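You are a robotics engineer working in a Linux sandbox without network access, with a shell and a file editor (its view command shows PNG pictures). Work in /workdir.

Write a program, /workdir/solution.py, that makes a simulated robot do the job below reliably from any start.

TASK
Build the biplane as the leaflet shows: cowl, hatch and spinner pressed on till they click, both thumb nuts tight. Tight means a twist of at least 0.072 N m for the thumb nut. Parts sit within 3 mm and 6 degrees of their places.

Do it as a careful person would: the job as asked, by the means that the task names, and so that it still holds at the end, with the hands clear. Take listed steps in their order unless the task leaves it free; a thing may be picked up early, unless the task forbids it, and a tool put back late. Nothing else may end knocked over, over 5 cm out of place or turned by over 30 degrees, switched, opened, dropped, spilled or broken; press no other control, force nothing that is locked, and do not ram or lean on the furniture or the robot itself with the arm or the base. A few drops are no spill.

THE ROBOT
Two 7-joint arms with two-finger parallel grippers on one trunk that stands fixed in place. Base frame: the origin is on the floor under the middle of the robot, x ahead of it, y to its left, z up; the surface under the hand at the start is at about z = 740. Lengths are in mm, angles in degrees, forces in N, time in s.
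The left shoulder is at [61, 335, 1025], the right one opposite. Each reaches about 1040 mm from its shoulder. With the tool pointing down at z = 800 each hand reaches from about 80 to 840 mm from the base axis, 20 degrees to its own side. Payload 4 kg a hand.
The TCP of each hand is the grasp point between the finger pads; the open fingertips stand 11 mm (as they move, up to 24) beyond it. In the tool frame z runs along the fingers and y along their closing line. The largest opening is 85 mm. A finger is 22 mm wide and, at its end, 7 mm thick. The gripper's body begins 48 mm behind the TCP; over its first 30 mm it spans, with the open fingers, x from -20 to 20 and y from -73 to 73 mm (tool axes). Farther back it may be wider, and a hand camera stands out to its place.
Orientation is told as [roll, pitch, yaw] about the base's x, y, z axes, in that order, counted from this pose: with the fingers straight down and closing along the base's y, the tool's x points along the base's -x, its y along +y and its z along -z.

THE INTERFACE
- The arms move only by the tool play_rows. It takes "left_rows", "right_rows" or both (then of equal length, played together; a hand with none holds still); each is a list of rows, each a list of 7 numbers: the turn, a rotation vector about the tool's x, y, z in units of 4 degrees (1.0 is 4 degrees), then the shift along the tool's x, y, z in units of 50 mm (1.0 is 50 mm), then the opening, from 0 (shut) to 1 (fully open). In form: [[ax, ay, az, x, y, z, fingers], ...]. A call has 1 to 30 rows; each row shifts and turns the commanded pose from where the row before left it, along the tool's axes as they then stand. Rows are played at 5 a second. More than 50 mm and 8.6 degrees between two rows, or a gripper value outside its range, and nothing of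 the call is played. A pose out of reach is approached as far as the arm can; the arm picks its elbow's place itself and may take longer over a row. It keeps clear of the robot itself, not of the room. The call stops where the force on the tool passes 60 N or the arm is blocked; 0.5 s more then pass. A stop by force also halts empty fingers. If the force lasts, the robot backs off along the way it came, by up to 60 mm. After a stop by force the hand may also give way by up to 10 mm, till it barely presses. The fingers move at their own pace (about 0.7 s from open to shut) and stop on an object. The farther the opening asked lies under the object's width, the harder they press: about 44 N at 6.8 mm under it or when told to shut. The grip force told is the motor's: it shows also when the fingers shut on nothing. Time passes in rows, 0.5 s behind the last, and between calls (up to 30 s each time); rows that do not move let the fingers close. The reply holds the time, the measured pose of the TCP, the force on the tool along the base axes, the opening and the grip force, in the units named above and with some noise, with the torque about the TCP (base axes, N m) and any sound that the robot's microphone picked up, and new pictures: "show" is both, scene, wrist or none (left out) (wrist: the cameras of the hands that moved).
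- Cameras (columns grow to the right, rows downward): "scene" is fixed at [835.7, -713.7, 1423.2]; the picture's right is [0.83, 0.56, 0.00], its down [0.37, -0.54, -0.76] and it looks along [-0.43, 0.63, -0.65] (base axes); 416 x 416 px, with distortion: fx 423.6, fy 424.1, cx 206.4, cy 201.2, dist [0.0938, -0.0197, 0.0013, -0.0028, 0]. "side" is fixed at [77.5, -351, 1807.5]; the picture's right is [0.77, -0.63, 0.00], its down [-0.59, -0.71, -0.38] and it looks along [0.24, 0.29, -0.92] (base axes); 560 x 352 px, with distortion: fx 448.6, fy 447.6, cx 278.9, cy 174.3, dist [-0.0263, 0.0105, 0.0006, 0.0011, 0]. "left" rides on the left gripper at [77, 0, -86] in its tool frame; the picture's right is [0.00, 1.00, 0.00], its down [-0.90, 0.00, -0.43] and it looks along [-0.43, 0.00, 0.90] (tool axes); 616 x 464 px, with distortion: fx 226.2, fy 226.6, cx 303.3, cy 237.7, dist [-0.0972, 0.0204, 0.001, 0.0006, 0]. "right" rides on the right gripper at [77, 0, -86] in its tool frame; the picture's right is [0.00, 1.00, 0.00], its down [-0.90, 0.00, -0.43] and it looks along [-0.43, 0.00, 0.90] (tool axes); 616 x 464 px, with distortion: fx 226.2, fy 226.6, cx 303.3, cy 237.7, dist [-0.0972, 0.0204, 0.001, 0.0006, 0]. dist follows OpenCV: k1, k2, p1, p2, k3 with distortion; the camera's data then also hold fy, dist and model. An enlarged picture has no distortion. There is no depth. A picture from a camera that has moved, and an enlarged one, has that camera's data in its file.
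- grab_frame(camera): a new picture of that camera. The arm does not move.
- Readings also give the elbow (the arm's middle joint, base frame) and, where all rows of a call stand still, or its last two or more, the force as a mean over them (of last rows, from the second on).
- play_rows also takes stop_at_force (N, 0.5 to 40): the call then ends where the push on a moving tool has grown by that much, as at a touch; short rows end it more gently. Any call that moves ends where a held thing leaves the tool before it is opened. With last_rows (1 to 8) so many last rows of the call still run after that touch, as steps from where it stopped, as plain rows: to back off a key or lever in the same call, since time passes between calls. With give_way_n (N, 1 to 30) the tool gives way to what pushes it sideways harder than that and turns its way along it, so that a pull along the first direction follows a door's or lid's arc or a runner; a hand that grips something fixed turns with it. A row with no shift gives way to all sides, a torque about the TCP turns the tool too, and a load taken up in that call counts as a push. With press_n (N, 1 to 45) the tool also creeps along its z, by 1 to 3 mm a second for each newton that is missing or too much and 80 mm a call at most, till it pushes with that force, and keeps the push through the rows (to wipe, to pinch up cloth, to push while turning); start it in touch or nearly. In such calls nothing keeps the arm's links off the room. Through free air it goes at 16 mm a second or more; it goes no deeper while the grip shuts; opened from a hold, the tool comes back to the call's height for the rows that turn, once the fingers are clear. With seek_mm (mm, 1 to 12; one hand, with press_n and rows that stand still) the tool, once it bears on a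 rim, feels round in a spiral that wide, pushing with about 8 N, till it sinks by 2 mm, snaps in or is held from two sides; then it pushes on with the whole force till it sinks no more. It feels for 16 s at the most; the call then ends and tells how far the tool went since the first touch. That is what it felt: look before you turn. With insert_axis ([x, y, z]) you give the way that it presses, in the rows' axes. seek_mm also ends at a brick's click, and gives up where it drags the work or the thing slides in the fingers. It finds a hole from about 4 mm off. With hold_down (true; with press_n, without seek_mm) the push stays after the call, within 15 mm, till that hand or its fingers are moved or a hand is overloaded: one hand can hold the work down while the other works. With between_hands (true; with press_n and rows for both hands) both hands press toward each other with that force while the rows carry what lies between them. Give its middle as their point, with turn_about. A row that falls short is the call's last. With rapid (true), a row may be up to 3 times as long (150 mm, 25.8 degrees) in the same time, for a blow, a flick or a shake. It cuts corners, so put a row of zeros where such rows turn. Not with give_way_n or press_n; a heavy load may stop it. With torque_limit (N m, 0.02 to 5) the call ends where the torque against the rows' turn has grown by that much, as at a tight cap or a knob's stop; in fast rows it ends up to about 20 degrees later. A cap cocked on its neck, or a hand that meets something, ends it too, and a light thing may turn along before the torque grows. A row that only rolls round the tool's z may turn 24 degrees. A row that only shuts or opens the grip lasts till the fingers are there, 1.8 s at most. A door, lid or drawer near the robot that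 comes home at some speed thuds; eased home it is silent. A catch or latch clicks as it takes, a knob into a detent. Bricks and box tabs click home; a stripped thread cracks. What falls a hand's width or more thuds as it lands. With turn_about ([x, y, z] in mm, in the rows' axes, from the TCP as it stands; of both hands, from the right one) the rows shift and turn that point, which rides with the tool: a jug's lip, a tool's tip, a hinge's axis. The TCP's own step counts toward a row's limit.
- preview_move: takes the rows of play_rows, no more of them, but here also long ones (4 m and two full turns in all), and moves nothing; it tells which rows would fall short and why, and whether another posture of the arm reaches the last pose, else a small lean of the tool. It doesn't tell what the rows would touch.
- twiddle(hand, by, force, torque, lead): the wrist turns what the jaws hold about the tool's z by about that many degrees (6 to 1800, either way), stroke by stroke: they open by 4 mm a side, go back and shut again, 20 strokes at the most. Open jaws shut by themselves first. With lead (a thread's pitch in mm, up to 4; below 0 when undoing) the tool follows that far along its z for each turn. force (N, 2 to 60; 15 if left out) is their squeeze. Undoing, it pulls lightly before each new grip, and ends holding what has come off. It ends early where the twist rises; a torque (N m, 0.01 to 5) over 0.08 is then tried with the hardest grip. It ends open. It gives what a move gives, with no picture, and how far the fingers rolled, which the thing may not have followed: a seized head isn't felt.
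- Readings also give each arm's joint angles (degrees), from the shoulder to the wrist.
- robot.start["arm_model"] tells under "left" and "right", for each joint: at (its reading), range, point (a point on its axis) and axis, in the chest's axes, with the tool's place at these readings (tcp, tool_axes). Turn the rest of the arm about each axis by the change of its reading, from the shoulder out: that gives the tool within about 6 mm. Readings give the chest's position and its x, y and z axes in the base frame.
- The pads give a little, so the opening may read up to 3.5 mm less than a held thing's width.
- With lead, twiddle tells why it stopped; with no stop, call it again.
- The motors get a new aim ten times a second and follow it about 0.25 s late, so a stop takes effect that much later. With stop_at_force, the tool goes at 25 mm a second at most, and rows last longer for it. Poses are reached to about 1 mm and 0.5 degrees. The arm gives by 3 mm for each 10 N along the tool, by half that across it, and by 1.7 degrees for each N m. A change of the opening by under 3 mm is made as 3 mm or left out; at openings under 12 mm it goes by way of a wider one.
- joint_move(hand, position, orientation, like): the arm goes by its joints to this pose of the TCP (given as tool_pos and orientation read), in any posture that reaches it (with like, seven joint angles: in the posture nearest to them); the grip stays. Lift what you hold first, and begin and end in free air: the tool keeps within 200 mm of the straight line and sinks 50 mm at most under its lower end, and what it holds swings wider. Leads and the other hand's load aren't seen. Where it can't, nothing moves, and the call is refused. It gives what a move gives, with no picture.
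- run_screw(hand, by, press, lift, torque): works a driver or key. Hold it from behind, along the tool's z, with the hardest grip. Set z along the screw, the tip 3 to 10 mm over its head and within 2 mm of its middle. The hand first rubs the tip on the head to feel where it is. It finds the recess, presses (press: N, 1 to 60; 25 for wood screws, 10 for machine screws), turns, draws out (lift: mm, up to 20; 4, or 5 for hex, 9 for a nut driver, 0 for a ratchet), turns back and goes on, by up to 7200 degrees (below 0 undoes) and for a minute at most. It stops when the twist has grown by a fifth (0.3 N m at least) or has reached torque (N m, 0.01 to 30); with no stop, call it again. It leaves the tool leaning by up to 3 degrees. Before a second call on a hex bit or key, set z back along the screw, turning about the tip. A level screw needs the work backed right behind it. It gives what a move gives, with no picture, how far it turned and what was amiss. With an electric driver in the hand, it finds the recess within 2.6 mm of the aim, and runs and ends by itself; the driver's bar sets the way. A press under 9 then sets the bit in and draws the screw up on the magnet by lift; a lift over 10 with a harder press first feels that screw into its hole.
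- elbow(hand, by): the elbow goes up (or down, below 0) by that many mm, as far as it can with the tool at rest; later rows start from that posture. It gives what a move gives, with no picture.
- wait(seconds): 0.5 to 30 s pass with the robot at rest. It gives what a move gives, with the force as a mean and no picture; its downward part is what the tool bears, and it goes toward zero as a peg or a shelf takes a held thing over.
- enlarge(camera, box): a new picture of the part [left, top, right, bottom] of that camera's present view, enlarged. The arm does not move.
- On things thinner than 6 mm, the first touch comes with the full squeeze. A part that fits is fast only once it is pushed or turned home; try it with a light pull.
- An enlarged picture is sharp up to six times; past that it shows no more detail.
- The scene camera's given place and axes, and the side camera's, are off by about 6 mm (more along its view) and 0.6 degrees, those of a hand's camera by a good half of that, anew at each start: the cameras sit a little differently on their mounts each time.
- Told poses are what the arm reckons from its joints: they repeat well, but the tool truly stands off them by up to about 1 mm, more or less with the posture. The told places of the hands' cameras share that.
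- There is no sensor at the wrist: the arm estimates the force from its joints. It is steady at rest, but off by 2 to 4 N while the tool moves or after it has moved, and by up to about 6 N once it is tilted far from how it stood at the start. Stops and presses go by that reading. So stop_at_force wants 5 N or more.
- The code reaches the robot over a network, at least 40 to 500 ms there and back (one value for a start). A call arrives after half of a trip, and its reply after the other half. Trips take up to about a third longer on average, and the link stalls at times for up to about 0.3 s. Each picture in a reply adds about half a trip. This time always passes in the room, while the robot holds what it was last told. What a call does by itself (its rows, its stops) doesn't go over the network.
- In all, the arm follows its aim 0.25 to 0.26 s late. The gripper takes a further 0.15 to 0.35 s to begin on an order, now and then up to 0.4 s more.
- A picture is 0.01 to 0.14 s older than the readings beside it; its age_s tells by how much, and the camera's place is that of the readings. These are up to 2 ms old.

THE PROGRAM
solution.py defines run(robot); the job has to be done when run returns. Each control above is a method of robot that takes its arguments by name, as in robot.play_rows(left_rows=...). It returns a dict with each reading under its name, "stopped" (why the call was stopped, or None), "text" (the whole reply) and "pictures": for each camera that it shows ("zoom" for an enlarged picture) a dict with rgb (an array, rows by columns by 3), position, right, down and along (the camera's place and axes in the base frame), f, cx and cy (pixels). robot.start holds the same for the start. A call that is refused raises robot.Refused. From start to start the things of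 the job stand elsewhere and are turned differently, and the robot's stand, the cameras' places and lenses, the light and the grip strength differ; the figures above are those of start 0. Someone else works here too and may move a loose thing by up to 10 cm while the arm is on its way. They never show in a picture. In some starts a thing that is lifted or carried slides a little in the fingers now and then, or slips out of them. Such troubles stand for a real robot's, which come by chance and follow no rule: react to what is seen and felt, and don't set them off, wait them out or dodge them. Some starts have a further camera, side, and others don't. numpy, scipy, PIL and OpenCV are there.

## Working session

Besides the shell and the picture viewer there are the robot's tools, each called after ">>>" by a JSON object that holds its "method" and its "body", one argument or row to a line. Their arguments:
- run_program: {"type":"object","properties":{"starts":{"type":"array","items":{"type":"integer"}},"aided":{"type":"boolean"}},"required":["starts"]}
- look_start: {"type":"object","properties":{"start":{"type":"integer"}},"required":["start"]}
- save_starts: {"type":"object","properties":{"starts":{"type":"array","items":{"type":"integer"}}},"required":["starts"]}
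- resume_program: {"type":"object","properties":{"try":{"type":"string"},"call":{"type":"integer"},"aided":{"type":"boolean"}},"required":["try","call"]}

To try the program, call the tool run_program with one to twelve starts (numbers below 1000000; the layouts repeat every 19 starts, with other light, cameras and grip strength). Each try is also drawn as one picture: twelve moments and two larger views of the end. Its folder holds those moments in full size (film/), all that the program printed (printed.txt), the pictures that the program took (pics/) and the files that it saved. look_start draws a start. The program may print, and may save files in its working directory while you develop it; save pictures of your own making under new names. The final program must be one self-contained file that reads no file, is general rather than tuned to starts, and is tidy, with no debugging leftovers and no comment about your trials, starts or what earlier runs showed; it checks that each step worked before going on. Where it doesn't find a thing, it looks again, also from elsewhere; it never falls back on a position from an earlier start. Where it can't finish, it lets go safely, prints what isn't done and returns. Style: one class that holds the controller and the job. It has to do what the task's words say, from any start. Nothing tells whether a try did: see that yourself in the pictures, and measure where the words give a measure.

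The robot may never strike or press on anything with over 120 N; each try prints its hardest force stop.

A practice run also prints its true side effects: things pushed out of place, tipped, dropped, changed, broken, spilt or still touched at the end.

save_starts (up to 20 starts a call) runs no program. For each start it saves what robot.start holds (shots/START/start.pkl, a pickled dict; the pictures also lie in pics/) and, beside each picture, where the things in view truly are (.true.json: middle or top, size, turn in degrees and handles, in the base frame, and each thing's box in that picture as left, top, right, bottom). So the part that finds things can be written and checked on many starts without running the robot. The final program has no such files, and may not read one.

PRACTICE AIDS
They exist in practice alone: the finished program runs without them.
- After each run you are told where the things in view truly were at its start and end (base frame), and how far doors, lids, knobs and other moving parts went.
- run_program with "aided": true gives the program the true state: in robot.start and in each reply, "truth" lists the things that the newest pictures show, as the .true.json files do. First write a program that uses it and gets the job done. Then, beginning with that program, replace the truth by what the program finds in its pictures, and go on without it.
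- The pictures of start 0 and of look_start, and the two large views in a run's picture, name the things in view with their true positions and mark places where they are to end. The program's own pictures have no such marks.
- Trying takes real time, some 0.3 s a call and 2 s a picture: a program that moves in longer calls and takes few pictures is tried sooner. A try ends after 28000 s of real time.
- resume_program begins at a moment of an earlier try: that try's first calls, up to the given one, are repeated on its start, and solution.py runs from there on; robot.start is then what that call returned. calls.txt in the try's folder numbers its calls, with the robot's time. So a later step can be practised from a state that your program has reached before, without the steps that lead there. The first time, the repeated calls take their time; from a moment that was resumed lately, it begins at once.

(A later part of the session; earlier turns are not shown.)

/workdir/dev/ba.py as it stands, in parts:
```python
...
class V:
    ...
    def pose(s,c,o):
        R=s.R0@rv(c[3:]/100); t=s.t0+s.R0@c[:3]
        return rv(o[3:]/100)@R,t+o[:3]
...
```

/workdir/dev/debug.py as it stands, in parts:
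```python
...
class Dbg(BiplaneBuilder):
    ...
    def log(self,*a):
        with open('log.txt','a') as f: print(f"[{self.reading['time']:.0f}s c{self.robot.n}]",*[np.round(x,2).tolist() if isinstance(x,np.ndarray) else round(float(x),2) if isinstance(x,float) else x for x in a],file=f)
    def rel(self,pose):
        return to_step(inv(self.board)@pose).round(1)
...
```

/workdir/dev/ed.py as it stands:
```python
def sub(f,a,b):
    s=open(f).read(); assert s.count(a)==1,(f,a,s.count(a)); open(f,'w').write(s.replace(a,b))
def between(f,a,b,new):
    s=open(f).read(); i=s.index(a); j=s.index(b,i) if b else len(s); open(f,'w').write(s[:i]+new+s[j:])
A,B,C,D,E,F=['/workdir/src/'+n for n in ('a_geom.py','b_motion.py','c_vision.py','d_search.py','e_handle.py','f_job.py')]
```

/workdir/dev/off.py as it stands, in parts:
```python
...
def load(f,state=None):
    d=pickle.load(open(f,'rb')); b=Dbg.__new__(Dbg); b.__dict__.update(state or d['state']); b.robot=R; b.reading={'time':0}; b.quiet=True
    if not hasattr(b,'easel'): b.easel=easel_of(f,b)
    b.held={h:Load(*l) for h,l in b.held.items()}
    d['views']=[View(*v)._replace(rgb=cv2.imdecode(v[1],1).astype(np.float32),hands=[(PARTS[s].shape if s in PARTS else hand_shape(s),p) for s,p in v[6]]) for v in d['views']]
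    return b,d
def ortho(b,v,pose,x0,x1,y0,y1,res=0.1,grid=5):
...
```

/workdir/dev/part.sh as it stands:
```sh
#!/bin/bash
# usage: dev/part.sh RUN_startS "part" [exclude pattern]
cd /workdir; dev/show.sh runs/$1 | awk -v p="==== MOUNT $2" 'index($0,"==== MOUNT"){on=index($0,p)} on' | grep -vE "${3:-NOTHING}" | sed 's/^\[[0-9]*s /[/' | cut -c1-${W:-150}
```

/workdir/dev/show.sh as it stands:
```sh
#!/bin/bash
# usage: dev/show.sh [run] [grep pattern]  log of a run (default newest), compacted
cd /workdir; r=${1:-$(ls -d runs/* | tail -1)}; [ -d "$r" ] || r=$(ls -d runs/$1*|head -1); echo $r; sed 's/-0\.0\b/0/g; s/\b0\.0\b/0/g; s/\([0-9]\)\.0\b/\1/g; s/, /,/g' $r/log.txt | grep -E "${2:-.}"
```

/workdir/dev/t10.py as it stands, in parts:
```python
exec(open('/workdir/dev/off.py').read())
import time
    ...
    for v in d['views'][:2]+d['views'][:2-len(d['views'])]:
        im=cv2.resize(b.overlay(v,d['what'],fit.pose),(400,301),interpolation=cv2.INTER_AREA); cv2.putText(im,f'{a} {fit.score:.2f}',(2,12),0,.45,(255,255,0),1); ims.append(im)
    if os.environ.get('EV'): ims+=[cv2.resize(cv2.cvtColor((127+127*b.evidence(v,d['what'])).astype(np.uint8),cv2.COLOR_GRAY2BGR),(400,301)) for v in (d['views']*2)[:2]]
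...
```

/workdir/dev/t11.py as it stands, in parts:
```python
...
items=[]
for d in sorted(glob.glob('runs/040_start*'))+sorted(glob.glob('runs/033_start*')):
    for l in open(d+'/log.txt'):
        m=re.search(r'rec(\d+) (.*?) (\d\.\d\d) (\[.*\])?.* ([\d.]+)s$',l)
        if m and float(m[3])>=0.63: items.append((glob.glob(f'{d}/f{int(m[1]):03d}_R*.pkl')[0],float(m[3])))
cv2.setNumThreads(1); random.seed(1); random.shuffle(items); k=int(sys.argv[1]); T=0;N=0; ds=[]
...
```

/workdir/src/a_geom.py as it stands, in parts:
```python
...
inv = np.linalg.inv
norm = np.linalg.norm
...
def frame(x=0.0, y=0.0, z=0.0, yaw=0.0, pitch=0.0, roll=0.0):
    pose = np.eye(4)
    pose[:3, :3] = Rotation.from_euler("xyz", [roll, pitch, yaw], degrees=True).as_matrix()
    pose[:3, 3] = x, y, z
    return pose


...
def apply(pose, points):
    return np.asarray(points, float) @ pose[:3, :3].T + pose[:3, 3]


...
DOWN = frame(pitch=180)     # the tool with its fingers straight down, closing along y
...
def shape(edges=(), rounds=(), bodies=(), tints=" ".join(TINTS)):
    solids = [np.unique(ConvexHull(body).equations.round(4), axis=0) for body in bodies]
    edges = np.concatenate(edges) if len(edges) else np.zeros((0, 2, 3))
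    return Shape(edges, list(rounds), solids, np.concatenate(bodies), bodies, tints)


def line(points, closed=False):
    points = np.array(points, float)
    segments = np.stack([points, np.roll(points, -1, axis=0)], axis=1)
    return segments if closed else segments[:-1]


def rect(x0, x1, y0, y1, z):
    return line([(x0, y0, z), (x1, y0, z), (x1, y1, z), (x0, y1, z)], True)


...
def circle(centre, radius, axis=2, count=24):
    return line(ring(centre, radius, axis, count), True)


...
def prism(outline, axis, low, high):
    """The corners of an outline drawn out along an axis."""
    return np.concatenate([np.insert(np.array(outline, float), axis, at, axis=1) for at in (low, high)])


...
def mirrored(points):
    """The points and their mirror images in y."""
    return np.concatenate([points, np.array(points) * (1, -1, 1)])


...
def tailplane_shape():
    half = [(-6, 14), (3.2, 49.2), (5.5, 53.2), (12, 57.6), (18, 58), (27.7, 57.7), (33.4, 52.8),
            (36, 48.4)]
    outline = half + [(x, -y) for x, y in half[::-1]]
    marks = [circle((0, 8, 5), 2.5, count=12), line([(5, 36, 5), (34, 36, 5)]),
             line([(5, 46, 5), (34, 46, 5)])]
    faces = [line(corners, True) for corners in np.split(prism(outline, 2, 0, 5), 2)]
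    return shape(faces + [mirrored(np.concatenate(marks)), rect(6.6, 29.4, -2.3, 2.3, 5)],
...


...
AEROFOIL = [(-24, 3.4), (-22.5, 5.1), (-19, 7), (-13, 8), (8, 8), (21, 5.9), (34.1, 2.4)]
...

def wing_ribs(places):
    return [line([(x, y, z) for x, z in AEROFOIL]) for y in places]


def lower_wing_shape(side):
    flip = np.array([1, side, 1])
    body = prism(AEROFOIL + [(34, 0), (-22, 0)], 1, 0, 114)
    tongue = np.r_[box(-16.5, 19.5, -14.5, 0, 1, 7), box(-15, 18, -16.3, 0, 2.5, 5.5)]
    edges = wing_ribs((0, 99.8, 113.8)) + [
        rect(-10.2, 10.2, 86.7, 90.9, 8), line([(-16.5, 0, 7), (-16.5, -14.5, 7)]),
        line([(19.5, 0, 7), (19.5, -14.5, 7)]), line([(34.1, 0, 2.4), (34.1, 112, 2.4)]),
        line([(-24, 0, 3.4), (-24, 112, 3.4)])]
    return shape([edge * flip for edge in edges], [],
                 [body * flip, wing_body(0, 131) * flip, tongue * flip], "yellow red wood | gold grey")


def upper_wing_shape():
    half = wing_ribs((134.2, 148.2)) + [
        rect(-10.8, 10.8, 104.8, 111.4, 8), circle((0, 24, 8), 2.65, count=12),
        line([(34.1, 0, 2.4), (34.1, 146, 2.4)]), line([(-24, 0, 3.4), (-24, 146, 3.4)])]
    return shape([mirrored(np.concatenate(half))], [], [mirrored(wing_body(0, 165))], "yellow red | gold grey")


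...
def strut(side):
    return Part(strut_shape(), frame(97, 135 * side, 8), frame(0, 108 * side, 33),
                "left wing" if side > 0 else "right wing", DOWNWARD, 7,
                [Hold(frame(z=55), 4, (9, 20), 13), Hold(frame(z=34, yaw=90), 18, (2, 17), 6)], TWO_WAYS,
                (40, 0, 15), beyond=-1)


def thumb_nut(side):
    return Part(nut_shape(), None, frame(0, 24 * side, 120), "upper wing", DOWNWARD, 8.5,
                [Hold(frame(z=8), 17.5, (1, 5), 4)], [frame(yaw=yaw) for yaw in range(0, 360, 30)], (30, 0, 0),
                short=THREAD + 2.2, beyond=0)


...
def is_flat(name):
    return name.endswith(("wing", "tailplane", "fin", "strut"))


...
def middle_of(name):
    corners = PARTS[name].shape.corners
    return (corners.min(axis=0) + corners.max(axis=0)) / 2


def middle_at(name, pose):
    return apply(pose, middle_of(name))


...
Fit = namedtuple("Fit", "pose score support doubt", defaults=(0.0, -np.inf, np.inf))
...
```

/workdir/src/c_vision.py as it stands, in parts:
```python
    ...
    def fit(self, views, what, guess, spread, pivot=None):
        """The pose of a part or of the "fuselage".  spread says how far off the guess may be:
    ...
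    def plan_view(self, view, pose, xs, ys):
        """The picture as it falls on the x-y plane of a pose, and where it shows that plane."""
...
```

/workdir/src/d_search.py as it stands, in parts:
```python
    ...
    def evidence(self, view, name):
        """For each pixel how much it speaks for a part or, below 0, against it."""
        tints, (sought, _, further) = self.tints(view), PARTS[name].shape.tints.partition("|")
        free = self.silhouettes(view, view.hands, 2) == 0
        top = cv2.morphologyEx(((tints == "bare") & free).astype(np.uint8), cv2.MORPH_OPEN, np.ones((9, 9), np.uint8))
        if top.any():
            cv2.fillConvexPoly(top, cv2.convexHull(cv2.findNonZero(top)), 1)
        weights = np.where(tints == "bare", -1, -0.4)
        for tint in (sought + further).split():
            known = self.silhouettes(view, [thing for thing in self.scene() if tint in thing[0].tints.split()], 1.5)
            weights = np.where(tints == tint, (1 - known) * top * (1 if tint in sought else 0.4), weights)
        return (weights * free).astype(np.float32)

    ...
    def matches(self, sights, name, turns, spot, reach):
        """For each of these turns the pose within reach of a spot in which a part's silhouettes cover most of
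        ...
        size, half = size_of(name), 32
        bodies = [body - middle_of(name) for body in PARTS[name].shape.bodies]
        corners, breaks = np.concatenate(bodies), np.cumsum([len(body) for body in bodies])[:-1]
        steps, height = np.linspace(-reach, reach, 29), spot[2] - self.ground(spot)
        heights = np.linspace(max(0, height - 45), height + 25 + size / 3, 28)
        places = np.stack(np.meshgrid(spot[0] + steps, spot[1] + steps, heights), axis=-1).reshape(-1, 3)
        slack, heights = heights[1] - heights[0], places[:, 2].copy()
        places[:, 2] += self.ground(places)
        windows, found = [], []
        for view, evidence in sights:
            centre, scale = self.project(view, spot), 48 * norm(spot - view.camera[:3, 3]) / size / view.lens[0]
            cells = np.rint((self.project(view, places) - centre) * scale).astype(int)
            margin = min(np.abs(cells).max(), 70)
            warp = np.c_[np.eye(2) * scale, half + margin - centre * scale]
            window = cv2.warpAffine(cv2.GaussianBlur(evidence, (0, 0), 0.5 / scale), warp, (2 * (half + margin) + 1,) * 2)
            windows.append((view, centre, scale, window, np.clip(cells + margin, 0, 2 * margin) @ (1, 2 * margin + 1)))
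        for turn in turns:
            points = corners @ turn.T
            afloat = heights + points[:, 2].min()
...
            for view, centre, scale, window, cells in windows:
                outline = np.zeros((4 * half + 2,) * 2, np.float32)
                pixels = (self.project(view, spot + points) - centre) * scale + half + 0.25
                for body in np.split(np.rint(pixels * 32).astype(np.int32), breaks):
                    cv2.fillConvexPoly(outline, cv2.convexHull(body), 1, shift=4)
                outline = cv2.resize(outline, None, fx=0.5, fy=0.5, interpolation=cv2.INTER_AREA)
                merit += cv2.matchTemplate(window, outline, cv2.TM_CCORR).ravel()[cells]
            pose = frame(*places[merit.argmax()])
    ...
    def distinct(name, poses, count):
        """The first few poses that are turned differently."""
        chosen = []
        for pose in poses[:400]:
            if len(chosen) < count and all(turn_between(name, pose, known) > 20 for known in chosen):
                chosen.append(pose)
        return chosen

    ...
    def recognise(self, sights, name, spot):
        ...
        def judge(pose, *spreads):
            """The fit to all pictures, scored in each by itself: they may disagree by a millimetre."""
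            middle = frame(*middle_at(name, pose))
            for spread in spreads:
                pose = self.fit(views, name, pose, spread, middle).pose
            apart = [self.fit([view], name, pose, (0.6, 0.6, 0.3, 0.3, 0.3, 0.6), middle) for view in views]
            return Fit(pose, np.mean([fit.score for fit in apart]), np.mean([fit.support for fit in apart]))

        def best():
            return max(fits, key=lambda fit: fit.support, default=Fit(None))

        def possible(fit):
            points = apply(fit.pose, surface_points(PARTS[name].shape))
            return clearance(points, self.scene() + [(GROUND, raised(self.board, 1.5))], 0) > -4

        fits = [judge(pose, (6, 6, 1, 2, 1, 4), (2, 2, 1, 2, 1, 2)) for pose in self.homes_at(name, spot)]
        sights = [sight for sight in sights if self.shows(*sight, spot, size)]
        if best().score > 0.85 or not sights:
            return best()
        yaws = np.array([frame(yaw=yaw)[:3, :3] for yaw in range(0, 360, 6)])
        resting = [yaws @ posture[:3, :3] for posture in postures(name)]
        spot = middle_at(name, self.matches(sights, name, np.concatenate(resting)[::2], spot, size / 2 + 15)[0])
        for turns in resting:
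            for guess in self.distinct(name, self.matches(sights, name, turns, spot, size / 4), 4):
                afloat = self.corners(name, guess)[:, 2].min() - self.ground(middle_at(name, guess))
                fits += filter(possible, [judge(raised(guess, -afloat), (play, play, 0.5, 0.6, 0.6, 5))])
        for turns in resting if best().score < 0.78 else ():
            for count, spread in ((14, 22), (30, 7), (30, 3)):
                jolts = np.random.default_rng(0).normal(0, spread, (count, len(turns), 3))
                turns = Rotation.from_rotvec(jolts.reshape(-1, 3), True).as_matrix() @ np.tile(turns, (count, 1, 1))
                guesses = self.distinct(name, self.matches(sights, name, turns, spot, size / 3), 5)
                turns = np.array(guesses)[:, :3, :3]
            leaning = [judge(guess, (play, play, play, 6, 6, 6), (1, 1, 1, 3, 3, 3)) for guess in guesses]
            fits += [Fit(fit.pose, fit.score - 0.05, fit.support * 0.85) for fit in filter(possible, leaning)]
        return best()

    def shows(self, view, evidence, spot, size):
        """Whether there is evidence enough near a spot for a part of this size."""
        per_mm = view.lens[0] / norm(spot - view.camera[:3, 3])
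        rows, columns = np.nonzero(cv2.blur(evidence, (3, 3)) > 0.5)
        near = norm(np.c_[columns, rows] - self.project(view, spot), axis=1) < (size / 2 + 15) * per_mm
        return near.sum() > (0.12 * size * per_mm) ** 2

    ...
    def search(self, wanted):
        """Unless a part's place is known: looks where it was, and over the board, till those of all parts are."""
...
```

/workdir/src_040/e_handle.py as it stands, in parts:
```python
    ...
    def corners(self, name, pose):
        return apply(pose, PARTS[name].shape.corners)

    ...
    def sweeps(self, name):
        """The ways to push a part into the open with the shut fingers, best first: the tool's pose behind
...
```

View /tmp/m.png

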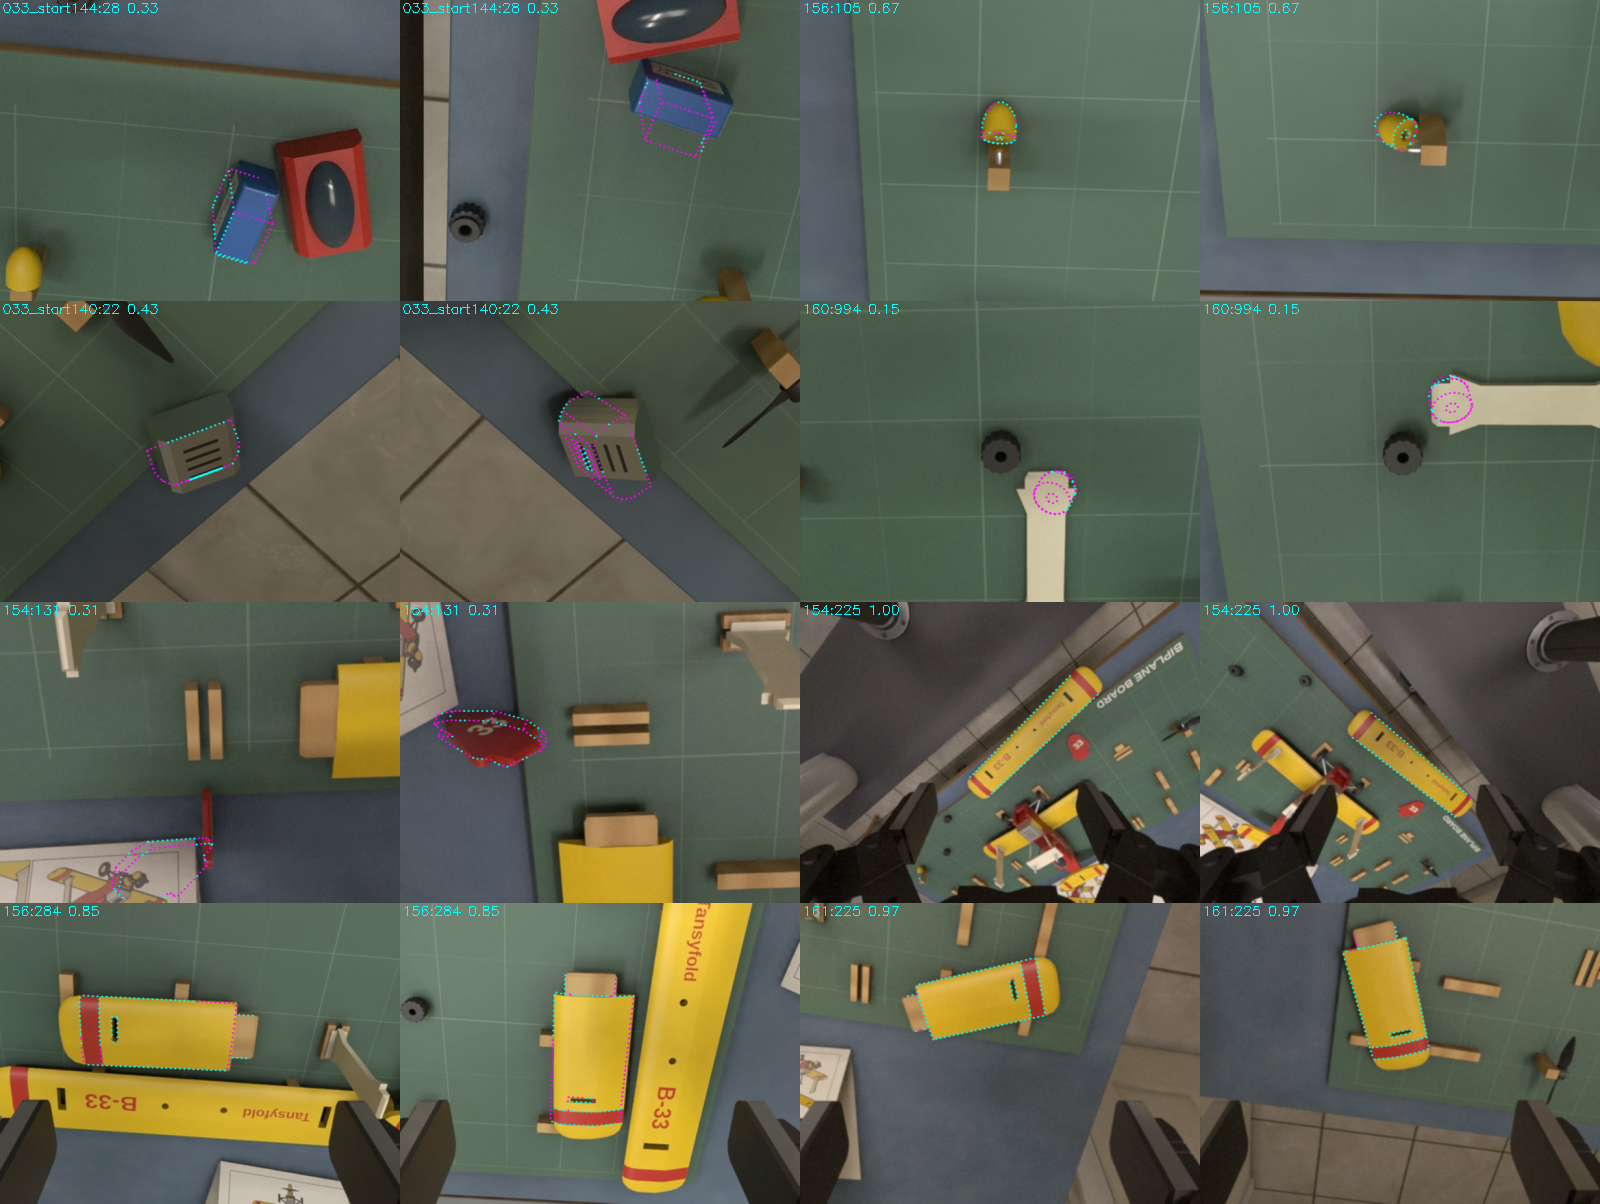

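```bash
cd /workdir; python3 - <<'E'
exec(open('/workdir/dev/off.py').read())
import re
fs=[]
for d in sorted(glob.glob('runs/040_start*')):
    seen=set()
    for l in open(d+'/log.txt'):
        m=re.search(r'rec(\d+) (.*? wing) (\d\.\d\d) (\[.*\]) awk (\d+)',l)
        if m and float(m[3])>=0.63 and int(m[5])>120 and m[2] not in seen: seen.add(m[2]); fs.append(glob.glob(f'{d}/f{int(m[1]):03d}_R*.pkl')[0])
print(fs); ims=[]
for f in fs[:9]:
    b,d=load(f); n=d['what']; y0,y1={'upper wing':(-10,175),'left wing':(-35,150),'right wing':(-150,35)}[n]
    im=ortho(b,d['views'][0],d['pose'],-40,50,y0,y1,0.42,10); cv2.putText(im,f[14:22],(30,30),0,.5,(0,255,255),1); ims.append(im)
cv2.imwrite('/tmp/m.png',np.hstack([i[:440] for i in ims]))
E
```

```text
['runs/040_start154/f216_Rupperwing.pkl', 'runs/040_start155/f408_Rrightwing.pkl', 'runs/040_start156/f151_Rleftwing.pkl', 'runs/040_start156/f284_Rrightwing.pkl', 'runs/040_start158/f148_Rrightwing.pkl', 'runs/040_start160/f752_Rupperwing.pkl', 'runs/040_start161/f225_Rleftwing.pkl']
```

View /tmp/m.png

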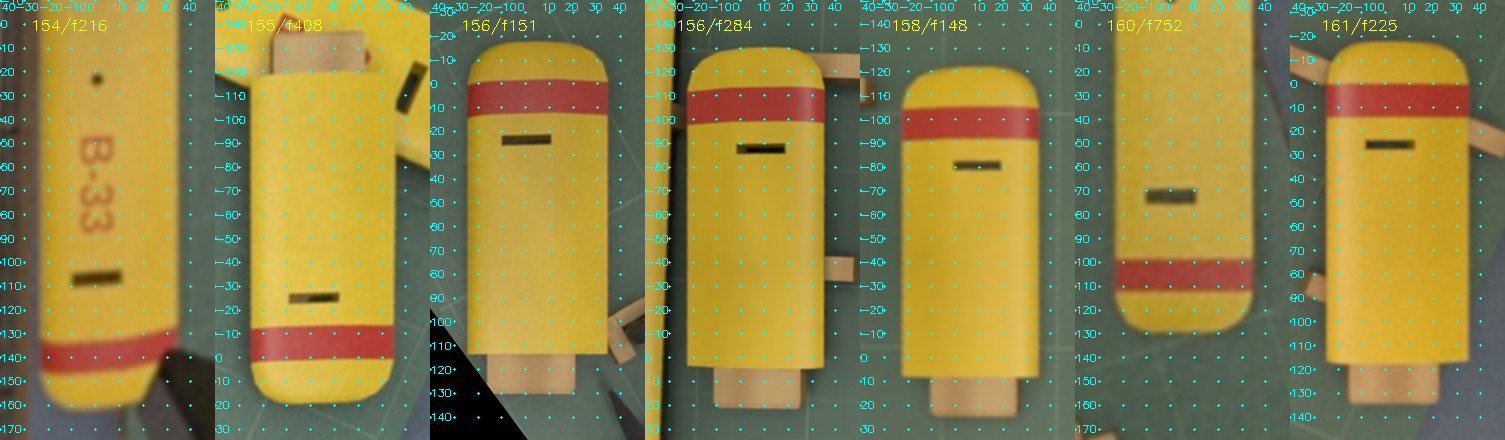

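```bash
cd /workdir; python3 - <<'E'
exec(open('/workdir/dev/ed.py').read())
sub(A,'''    marks = [circle((0, 8, 5), 2.5, count=12), line([(5, 36, 5), (34, 36, 5)]),
             line([(5, 46, 5), (34, 46, 5)])]
    faces = [line(corners, True) for corners in np.split(prism(outline, 2, 0, 5), 2)]
    return shape(faces + [mirrored(np.concatenate(marks)), rect(6.6, 29.4, -2.3, 2.3, 5)],
                 [], [prism(outline, 2, 0, 5)], "yellow red | gold grey")''','''    edges = [mirrored(line([(5, y, 5), (34, y, 5)])) for y in (36, 46)]
    for z in (0, 5):
        edges += [line([(x, y, z) for x, y in outline], True), mirrored(circle((0, 8, z), 2.5, count=12)),
                  rect(6.6, 29.4, -2.3, 2.3, z)]
    return shape(edges, [], [prism(outline, 2, 0, 5)], "yellow red | gold grey")''')
sub(A,'''def wing_ribs(places):
    return [line([(x, y, z) for x, z in AEROFOIL]) for y in places]
''','''def wing_ribs(places):
    return [line([(x, y, z) for x, z in outline]) for y in places for outline in (AEROFOIL, [(-22, 0), (34, 0)])]
''')
sub(A,'''    edges = wing_ribs((0, 99.8, 113.8)) + [
        rect(-10.2, 10.2, 86.7, 90.9, 8), line([(-16.5, 0, 7), (-16.5, -14.5, 7)]),
        line([(19.5, 0, 7), (19.5, -14.5, 7)]), line([(34.1, 0, 2.4), (34.1, 112, 2.4)]),
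        line([(-24, 0, 3.4), (-24, 112, 3.4)])]
''','''    edges = wing_ribs((0, 99.8, 113.8)) + [line([(x, 0, z), (x, 112, z)]) for x, z in AEROFOIL[::6]]
    edges += [line([(x, 0, z), (x, -14.5, z)]) for x in (-16.5, 19.5) for z in (1, 7)]
    edges += [rect(-10.2, 10.2, 86.7, 90.9, z) for z in (0, 8)]
''')
sub(A,'''    half = wing_ribs((134.2, 148.2)) + [
        rect(-10.8, 10.8, 104.8, 111.4, 8), circle((0, 24, 8), 2.65, count=12),
        line([(34.1, 0, 2.4), (34.1, 146, 2.4)]), line([(-24, 0, 3.4), (-24, 146, 3.4)])]
''','''    half = wing_ribs((134.2, 148.2)) + [line([(x, 0, z), (x, 146, z)]) for x, z in AEROFOIL[::6]]
    for z in (0, 8):
        half += [rect(-10.8, 10.8, 104.8, 111.4, z), circle((0, 24, z), 2.65, count=12)]
''')
sub(D,'''        weights = np.where(tints == "bare", -1, -0.4)''','''        weights = np.where((tints == "bare") & ("mat" not in sought), -1, -0.4)''')
sub(D,'''        spot = middle_at(name, self.matches(sights, name, np.concatenate(resting)[::2], spot, size / 2 + 15)[0])
''','''        for reach in (size / 2 + 15, size / 2):
            spot = middle_at(name, self.matches(sights, name, np.concatenate(resting)[::2], spot, reach)[0])
''')
between(D,'        for turns in resting if best().score','    def shows(','''        for turns in resting + [Rotation.random(120, 0).as_matrix()] if best().score < 0.8 else ():
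            for count, spread in ((14, 22), (30, 7), (30, 3)):
                jolts = np.random.default_rng(0).normal(0, spread, (count, len(turns), 3))
                turns = Rotation.from_rotvec(jolts.reshape(-1, 3), True).as_matrix() @ np.tile(turns, (count, 1, 1))
                guesses = self.distinct(name, self.matches(sights, name, turns, spot, size / 3), 5)
                turns = np.array(guesses)[:, :3, :3]
            fits += leaning(guesses)
        if is_flat(name) and best().score > 0.5:
            middle = frame(*middle_of(name))
            flips = (np.diag(signs) for signs in ((1, 1, 1, 1), (1, -1, -1, 1), (-1, 1, -1, 1), (-1, -1, 1, 1)))
            fits += leaning([best().pose @ middle @ flip @ inv(middle) for flip in flips])
        return best()

''')
sub(D,'''        fits = [judge(pose, (6, 6, 1, 2, 1, 4)''','''        def leaning(guesses):
            free = filter(possible, (judge(guess, (play, play, play, 6, 6, 6), (1, 1, 1, 3, 3, 3)) for guess in guesses))
            return [Fit(fit.pose, fit.score - 0.04, fit.support * 0.92) for fit in free]

        fits = [judge(pose, (6, 6, 1, 2, 1, 4)''')
sub(D,"if best().score > 0.85 or not sights:","if best().score > 0.9 or not sights:")
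sub(D,"            merit = -np.maximum(afloat, -30 * (afloat + slack))","            merit = -np.maximum(afloat, -30 * (afloat + slack)) - astray")
sub(D,"        windows, found = [], []","        windows, found, astray = [], [], 150 * (norm(places - spot, axis=1) / size) ** 2")
sub('/workdir/dev/t10.py','(400,301)','(308,232)') if 0 else None
E
sed -i 's/(400,301)/(308,232)/g' dev/t10.py; grep -l "rec.* cowl.*awk 2[0-9]" runs/0[34]*/log.txt | while read f; do echo -n "$(basename $(dirname $f)):$(grep -m1 -o 'rec[0-9]* cowl.*awk 2[0-9]' $f | grep -o '^rec[0-9]*' | cut -c4-) "; done > /tmp/cowls; cat /tmp/cowls; python3 dev/t10.py $(cat /tmp/cowls) 160:994 154:131 154:225 154:216 156:284 161:225 155:408 156:151 158:148 160:752 160:110 $(grep -o 'rec[0-9]* upper wing' runs/040_start163/log.txt | head -1 | grep -o '[0-9]*' | sed 's/^/163:/')
```

```text
160:994 right nut 0.18 [-39.7, -213.7, -0.1, -8.2, 30.8, -165.0] 9.1s
154:131 fin 0.74 [210.9, 177.3, 28.9, 0.0, 124.3, 0.2] 10.8s
154:225 upper wing 0.93 [-174.6, 105.3, 2.8, -174.5, -10.9, -42.3] 3.9s
154:216 upper wing 0.96 [-166.0, 94.6, -3.6, -0.4, -17.0, 0.9] 4.0s
156:284 right wing 0.86 [88.8, -217.8, 7.9, -1.5, -0.6, 1.1] 17.2s
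161:225 left wing 0.92 [178.3, 239.1, 13.7, -0.1, -1.4, 22.7] 17.4s
155:408 right wing 0.94 [145.7, -309.9, 20.0, 2.2, -5.7, -64.6] 16.7s
156:151 left wing 0.94 [-105.1, 68.2, 2.6, -1.6, -6.4, -29.8] 17.9s
158:148 right wing 0.99 [9.9, -138.1, 0.8, 0.4, -0.9, 0.3] 2.9s
160:752 upper wing 1.00 [-133.1, 36.0, 2.1, 1.9, 0.3, 162.4] 4.1s
160:110 tailplane 0.93 [145.7, 150.2, 17.8, -9.4, 159.8, 1.8] 23.9s
163:193 upper wing 1.00 [-119.2, -59.5, 8.2, 171.4, 54.6, -0.6] 3.8s
```

View /tmp/m.png

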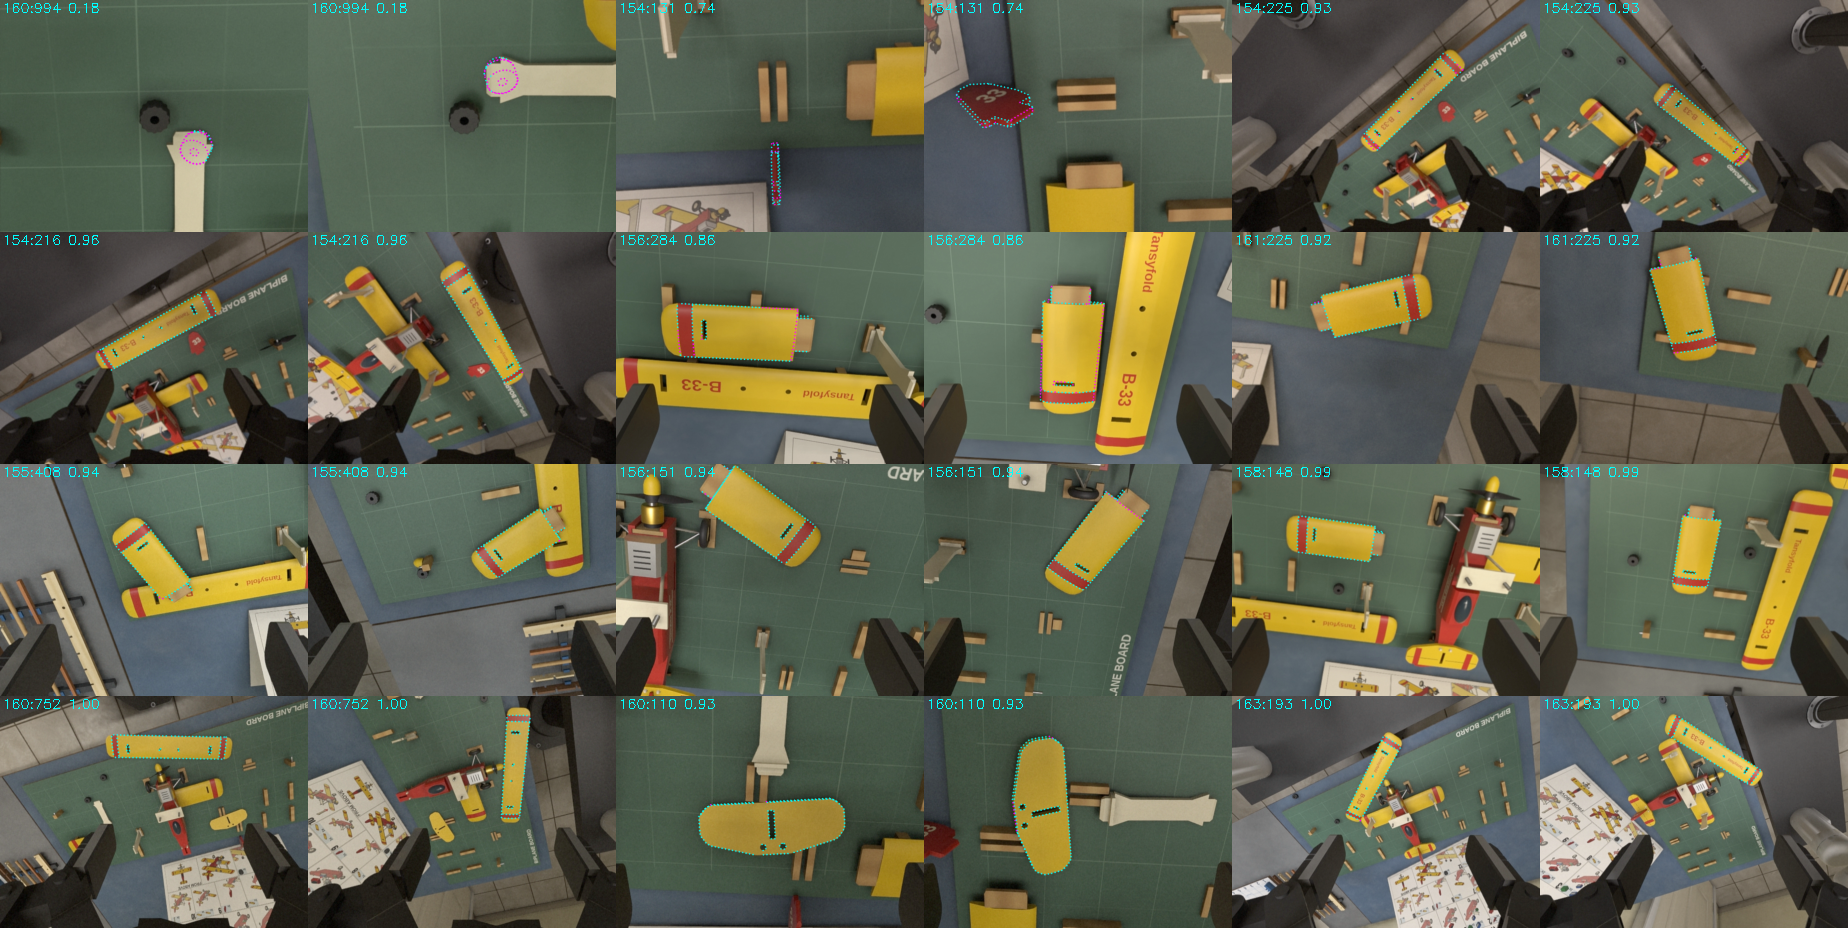

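```bash
cd /workdir; python3 - <<'E'
exec(open('/workdir/dev/off.py').read())
for a in '154:225 154:216 154:219 154:222 160:752 163:193'.split()+[f[14:17]+':'+f[19:22] for f in glob.glob('runs/040_start15[3569]/*Rupperwing.pkl')[:6]]:
    r,n=a.split(':'); b,d=load(glob.glob(f'runs/040_start{r}/f{int(n):03d}_R*.pkl')[0]); p=d['pose']; o=[]
    for v in d['views']:
        rgb,seen=b.plan_view(v,p@frame(z=4),np.arange(-6,17.),np.r_[-90:-35,35:90].astype(float))
        red=np.log((rgb[...,0]+4)/(rgb[...,1]+4))[seen]; o.append(np.round(np.percentile(red,90)-np.percentile(red,30),3).item() if seen.any() else None)
    print(a,o)
E
python3 dev/t10.py $(for r in 033_start140 033_start151 040_start159 031_start113 029_start102 031_start102; do ls runs/$r/*Rcowl.pkl 2>/dev/null | head -1 | sed 's/runs.//; s/.f\([0-9]*\)_R.*/:\1/'; done)
```

```text
154:225 [0.12700000405311584, 0.125]
154:216 [0.16699999570846558, 0.164000004529953]
154:219 [0.1459999978542328, 0.14900000393390656]
154:222 [0.1469999998807907, 0.14900000393390656]
160:752 [0.014999999664723873, 0.017999999225139618]
163:193 [0.1720000058412552, 0.17399999499320984]
156:407 [0.24199999868869781, 0.22699999809265137]
156:425 [0.23899999260902405, 0.2280000001192093]
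156:479 [0.24400000274181366, 0.22699999809265137]
156:461 [0.23999999463558197, 0.22300000488758087]
156:443 [0.2460000067949295, 0.2199999988079071]
155:570 [0.25600001215934753, 0.2199999988079071]
033_start140:022 cowl 0.91 [6.0, 410.1, 1.3, -15.8, -29.2, -120.0] 15.3s
033_start151:018 cowl 0.92 [100.9, 412.3, -0.5, -14.8, -28.4, -123.7] 15.0s
040_start159:023 cowl 0.88 [6.7, 412.1, 0.6, -25.2, 13.1, 56.0] 15.6s
031_start113:018 cowl 0.90 [101.5, 410.6, -0.2, -14.6, -28.6, -123.7] 15.1s
029_start102:017 cowl 0.46 [-151.1, -155.3, 20.8, -0.9, 72.8, -51.2] 15.2s
031_start102:022 cowl 0.87 [5.5, 410.6, 0.7, -25.0, 13.5, 56.1] 14.9s
```

```bash
cd /workdir; python3 - <<'E'
exec(open('/workdir/dev/ed.py').read())
sub(D,'''            fits += leaning([best().pose @ middle @ flip @ inv(middle) for flip in flips])
        return best()
''','''            fits += leaning([best().pose @ middle @ flip @ inv(middle) for flip in flips])
        if name == "upper wing":
            fits = [fit for fit in fits if self.lettered(views, fit.pose) == (fit.pose[2, 2] > 0)]
        return best()

    def lettered(self, views, pose):
        """Whether the upper wing shows its lettering, by which alone its top differs from its underside."""
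        shares = [0.0]
        for view in views:
            rgb, seen = self.plan_view(view, pose @ frame(z=4), np.arange(-6, 17), np.r_[-90:-35, 35:90])
            redness = np.log((rgb[seen, 0] + 4) / (rgb[seen, 1] + 4))
            shares += [np.ptp(np.percentile(redness, (30, 90)))] if seen.any() else []
        return max(shares) > 0.06
''')
E
for s in 153 159; do W=170 dev/part.sh 040_start$s fin "fit[0-9]|cand[0-9]|UNWIND|CHECKP|PLANE" | head -50; done
```

```text
[c578] ==== MOUNT fin
[c582] PLAN fin left grip [5,0,18,0,0,0] gap 16 from [163.2,178.6,11,0,0,0] lean 0 to [166,3.6,66,0,0,0.6] 1.1s
[c588] fingers left 0 -> 4 26.1
[c591] DROPPED fin row 9 at [171,4,132]
[c592] !! TROUBLE fin RuntimeError('the fin was dropped for a test')
[c593] fingers left 10 -> 9.9 0.1
[c614] rec127 fin 0.90 [166.6,4.2,66.1,-0.4,0,0.6] awk 1 1.8s
[c618] watch True [168,169,188] [-0.1,-21.8,-89.5]
[c620] ==== DONE fin True rel seat [0.6,0.2,-0.1,-1.4,-0.3,0.9]
[c411] ==== MOUNT fin
[c415] PLAN fin left grip [5,0,18,0,0,0] gap 16 from [163.2,178.6,11,0,0,0] lean 0 to [167.8,0.3,66,0,0,0.1] 1.0s
[c421] fingers left 0 -> 4 26.8
   c424 play_rows {'heard': 'thud'}
[c424] DROPPED fin row 3 at [170,107,203]
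[c425] !! TROUBLE fin RuntimeError('the fin was dropped for a test')
[c459] rec110 fin 0.72 [157.5,203.6,10.1,-56.3,-52.1,31] awk 128 8.6s
[c459] NO PLAN fin 0.4s
[c460] NO PLAN fin 1.0s
[c461] NO PLAN fin 1.0s
[c462] NO PLAN fin 1.0s
[c467] NO PLAN fin 1.0s
[c470] NO PLAN fin 1.0s
[c472] NO PLAN fin 0.0s
[c472] NUDGE fin
[c477] nudged True
[c485] rec111 fin 0.75 [157.1,203.4,11,-55.1,-52.3,30.2] awk 127 9.5s
[c485] NO PLAN fin 0.8s
[c486] NO PLAN fin 2.7s
[c487] NO PLAN fin 2.7s
[c488] NO PLAN fin 2.7s
[c493] NO PLAN fin 2.7s
[c496] NO PLAN fin 2.7s
[c498] NO PLAN fin 0.0s
[c498] NUDGE fin
[c503] nudged True
[c511] rec112 fin 0.74 [157.2,203.4,11,-55.1,-52.4,30.1] awk 127 9.4s
[c511] NO PLAN fin 0.9s
[c512] NO PLAN fin 2.8s
[c513] NO PLAN fin 2.6s
[c514] NO PLAN fin 2.7s
[c519] NO PLAN fin 2.6s
[c522] NO PLAN fin 2.7s
[c524] NO PLAN fin 0.0s
[c524] NUDGE fin
[c529] nudged True
[c537] rec113 fin 0.74 [157.8,203.6,9.9,-55.4,-52.4,29.7] awk 127 6.8s
[c537] NO PLAN fin 0.7s
[c538] NO PLAN fin 2.5s
[c539] NO PLAN fin 2.4s
[c540] NO PLAN fin 2.5s
[c545] NO PLAN fin 2.7s
[c548] NO PLAN fin 2.7s
[c550] NO PLAN fin 0.0s
[c550] NUDGE fin
[c555] nudged True
[c563] rec114 fin 0.73 [157.5,203.7,10.4,-55,-52.8,29.4] awk 127 8.3s
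[c563] NO PLAN fin 0.8s
[c564] NO PLAN fin 2.7s
[c565] NO PLAN fin 2.7s
```

```bash
cd /workdir; W=170 dev/part.sh 040_start154 fin "fit[0-9]|cand[0-9]|UNWIND|CHECKP|PLANE|NO PLAN" | head -60; python3 dev/t10.py 159:110 159:112 $(grep -o 'rec[0-9]* fin 0.[789]' runs/040_start154/log.txt | grep -o '^rec[0-9]*' | cut -c4- | sed -n '2p;3p;5p;7p' | sed 's/^/154:/')
```

```text
[c981] ==== MOUNT fin
[c985] PLAN fin left grip [5,0,18,0,0,0] gap 16 from [163.2,178.6,11,0,0,0] lean 0 to [166.3,-3,66,0,0,-0.4] 0.9s
[c991] fingers left 0 -> 0 16.5
[c991] !! TROUBLE fin RuntimeError('the fingers missed the fin')
[c992] fingers left 6 -> 5.9 0.1
[c1016] rec131 fin 0.75 [210.9,177.3,28.8,0,124.3,0.3] awk 125 6.0s
[c1031] PLAN fin left grip [2,0,21,0,-150,0] gap 16 from [210.9,177.3,28.8,0,124.3,0.3] lean 26 to None 0.1s
[c1038] fingers left 0 -> 4.1 16.7
[c1038] !! PATH left -10.86 3 load of 7
[c1039] LAY DOWN fin
[c1044] push stopped left [-0.6,0,-2.8] dF [0,0,0] w 4.1
[c1044] RELEASE fin at [-91.4,160,42.9,-0.3,-164.8,-0.4] awk 165
[c1045] fingers left 14.1 -> 14 0
[c1054] rec133 fin 0.87 [-61.5,160.5,18.4,0.2,-115.7,0.1] awk 116 2.2s
[c1069] PLAN fin left grip [-1,0,29,156,0,90] gap 16 from [-61.5,160.5,18.5,0.2,-115.8,0.1] lean 4 to None 0.1s
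[c1075] fingers left 0 -> 4.1 16.2
[c1076] LAY DOWN fin
[c1081] push stopped left [-0.1,0.5,-4] dF [1,1,0] w 4.1
[c1081] RELEASE fin at [-82.3,159.4,20.9,-0.2,-120,0.2] awk 120
[c1082] fingers left 14.1 -> 14 0.1
[c1091] rec135 fin 0.87 [-81.7,159.2,18.4,-0.1,-115.6,-0.1] awk 116 2.6s
[c1106] PLAN fin left grip [-1,0,29,156,0,90] gap 16 from [-81.7,159.2,18.5,-0.1,-115.8,-0.1] lean 4 to None 0.1s
[c1112] fingers left 0 -> 4.1 16.4
[c1113] LAY DOWN fin
[c1118] push stopped left [0.7,-0.1,-3.9] dF [-1,0,0] w 4.1
[c1118] RELEASE fin at [-83.1,160.1,20.7,0.2,-119.9,-0.2] awk 120
[c1119] fingers left 14.1 -> 14 0
[c1128] rec137 fin 0.89 [-81.7,159.9,18,-0.2,-115.6,0] awk 116 2.5s
[c1143] PLAN fin left grip [-1,0,29,156,0,90] gap 16 from [-81.7,159.9,18.1,-0.1,-115.8,-0.1] lean 4 to None 0.1s
[c1149] fingers left 0 -> 4.1 16.5
[c1150] LAY DOWN fin
[c1155] push stopped left [-0.1,-0.3,-3.4] dF [0,-1,1] w 4.1
[c1155] RELEASE fin at [-82.3,160.2,20.3,-0.2,-120,0] awk 120
[c1156] fingers left 14.1 -> 14 0
[c1165] rec139 fin 0.86 [-81.5,159.9,18.6,0,-115.8,-0.2] awk 116 2.5s
[c1180] PLAN fin left grip [-1,0,29,156,0,90] gap 16 from [-81.5,159.9,18.6,-0.1,-115.8,-0.1] lean 4 to None 0.1s
[c1186] fingers left 0 -> 4.1 16.6
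[c1187] LAY DOWN fin
[c1192] push stopped left [-0.3,-0.1,-4.4] dF [-1,0,1] w 4.1
[c1192] RELEASE fin at [-82.2,160.1,21.2,0,-119.9,-0.4] awk 120
[c1193] fingers left 14.1 -> 14 0
[c1202] rec141 fin 0.86 [-80.6,159.9,18.7,0,-115.8,-0.2] awk 116 2.4s
[c1217] PLAN fin left grip [-1,0,29,156,0,90] gap 16 from [-80.6,159.9,18.7,-0.1,-115.8,-0.1] lean 4 to None 0.1s
[c1223] fingers left 0 -> 4.1 16.1
[c1224] LAY DOWN fin
[c1229] push stopped left [-0.5,0.4,-4.1] dF [0,-1,3] w 4.1
[c1229] RELEASE fin at [-81.9,159.5,20.9,-0.1,-119.9,-0.4] awk 120
[c1230] fingers left 14.1 -> 14 0.1
[c1239] rec143 fin 0.86 [-80.8,159.6,18.8,-0.3,-115.7,-0.3] awk 116 1.7s
[c1254] PLAN fin left grip [-1,0,29,156,0,90] gap 16 from [-80.8,159.6,18.8,-0.3,-115.8,-0.2] lean 4 to None 0.1s
[c1260] fingers left 0 -> 4.1 16
[c1261] LAY DOWN fin
[c1266] push stopped left [-0.3,-0.3,-4.3] dF [-1,-1,1] w 4.1
[c1266] RELEASE fin at [-82.1,160.2,21.1,-0.5,-119.9,-0.2] awk 120
[c1267] fingers left 14.1 -> 14 0
[c1276] rec145 fin 0.89 [-80.3,160,18.2,-0.5,-115.7,-0.3] awk 116 1.9s
[c1291] PLAN fin left grip [-1,0,29,156,0,90] gap 16 from [-80.3,160,18.2,-0.5,-115.8,-0.3] lean 4 to None 0.1s
[c1297] fingers left 0 -> 4.1 16.3
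[c1298] LAY DOWN fin
[c1303] push stopped left [0.3,-0.2,-3.8] dF [1,0,-1] w 4.1
159:110 fin 0.72 [157.5, 203.6, 10.2, -56.1, -51.8, 31.3] 13.1s
159:112 fin 0.75 [157.2, 203.4, 11.1, -55.0, -52.5, 29.9] 13.3s
154:133 fin 0.86 [-61.6, 160.5, 18.4, 0.3, -115.8, 0.0] 3.4s
154:135 fin 0.86 [-81.9, 159.2, 18.4, -0.1, -115.8, -0.2] 3.6s
154:139 fin 0.86 [-81.4, 159.9, 18.6, -0.0, -115.8, -0.2] 3.5s
154:143 fin 0.85 [-80.8, 159.6, 18.7, -0.2, -115.6, -0.3] 3.5s
```

View /tmp/m.png

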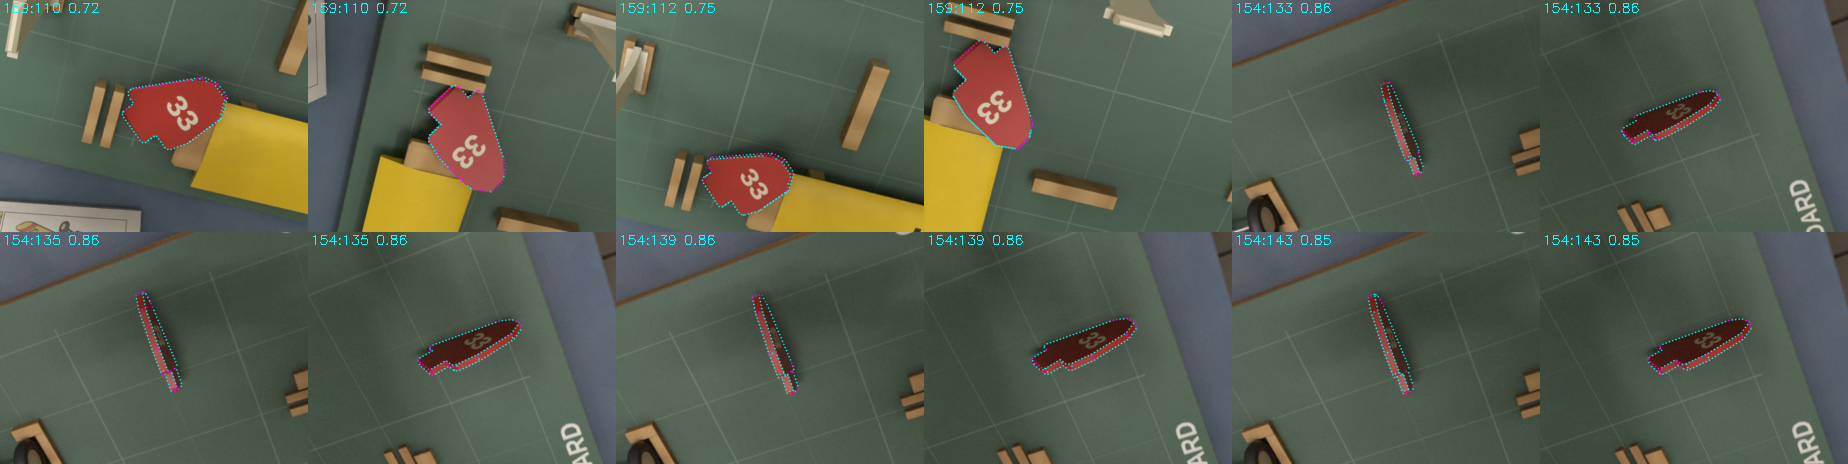

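```bash
cd /workdir; sed -n '472,478p' runs/040_start159/calls.txt | cut -c1-260; grep -h "NUDGE\|HAND OVER\|handed over" runs/0[34]*/log.txt | awk '{print $3,$4,$5,$6}' | sort | uniq -c | sort -rn | head -20; cat > dev/t12.py <<'E'
exec(open('/workdir/dev/off.py').read())
np.set_printoptions(suppress=True)
b,d=load('runs/040_start159/f110_Rfin.pkl'); b.poses['fin']=d['pose']
for t,p in b.sweeps('fin')[:3]: print(b.rel(t@DOWN),p.round(), apply(inv(b.board),apply(t,(0,0,24.3))).round(1))
print(apply(inv(b.board),b.corners('fin',d['pose'])).round()[:10])
E
python3 dev/t12.py
```

```text
472 919.4 s preview_move
473 923.6 s preview_move
474 927.6 s play_rows
475 930.3 s play_rows
476 934.4 s play_rows
477 936.8 s play_rows
478 937.3 s preview_move
     21 NUDGE fin  
     13 NUDGE upper wing 
      8 HAND OVER left [5.0,
      5 HAND OVER right [0.0,
      4 handed over  
      3 HAND OVER right [5.0,
      2 NUDGE tailplane  
      2 NUDGE right wing 
      2 NUDGE left wing 
      2 NUDGE battery  
      1 NUDGE right strut 
      1 NUDGE left nut 
[ 186.3  214.9   45.3   -0.    -0.  -179.7] [-45.   0.   0.] [186.3 214.9  21. ]
[188.3 214.9  45.3  -0.   -0.  -89.7] [-45.   0.   0.] [188.3 214.9  21. ]
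[186.3 214.9  45.3   0.   -0.    0.3] [-45.   0.   0.] [186.3 214.9  21. ]
[[149. 191.   6.]
 [147. 190.   5.]
 [145. 190.   5.]
 [121. 224.  23.]
 [121. 231.  27.]
 [126. 238.  31.]
 [138. 238.  31.]
 [159. 228.  26.]
 [168. 220.  21.]
 [168. 218.  20.]]
```

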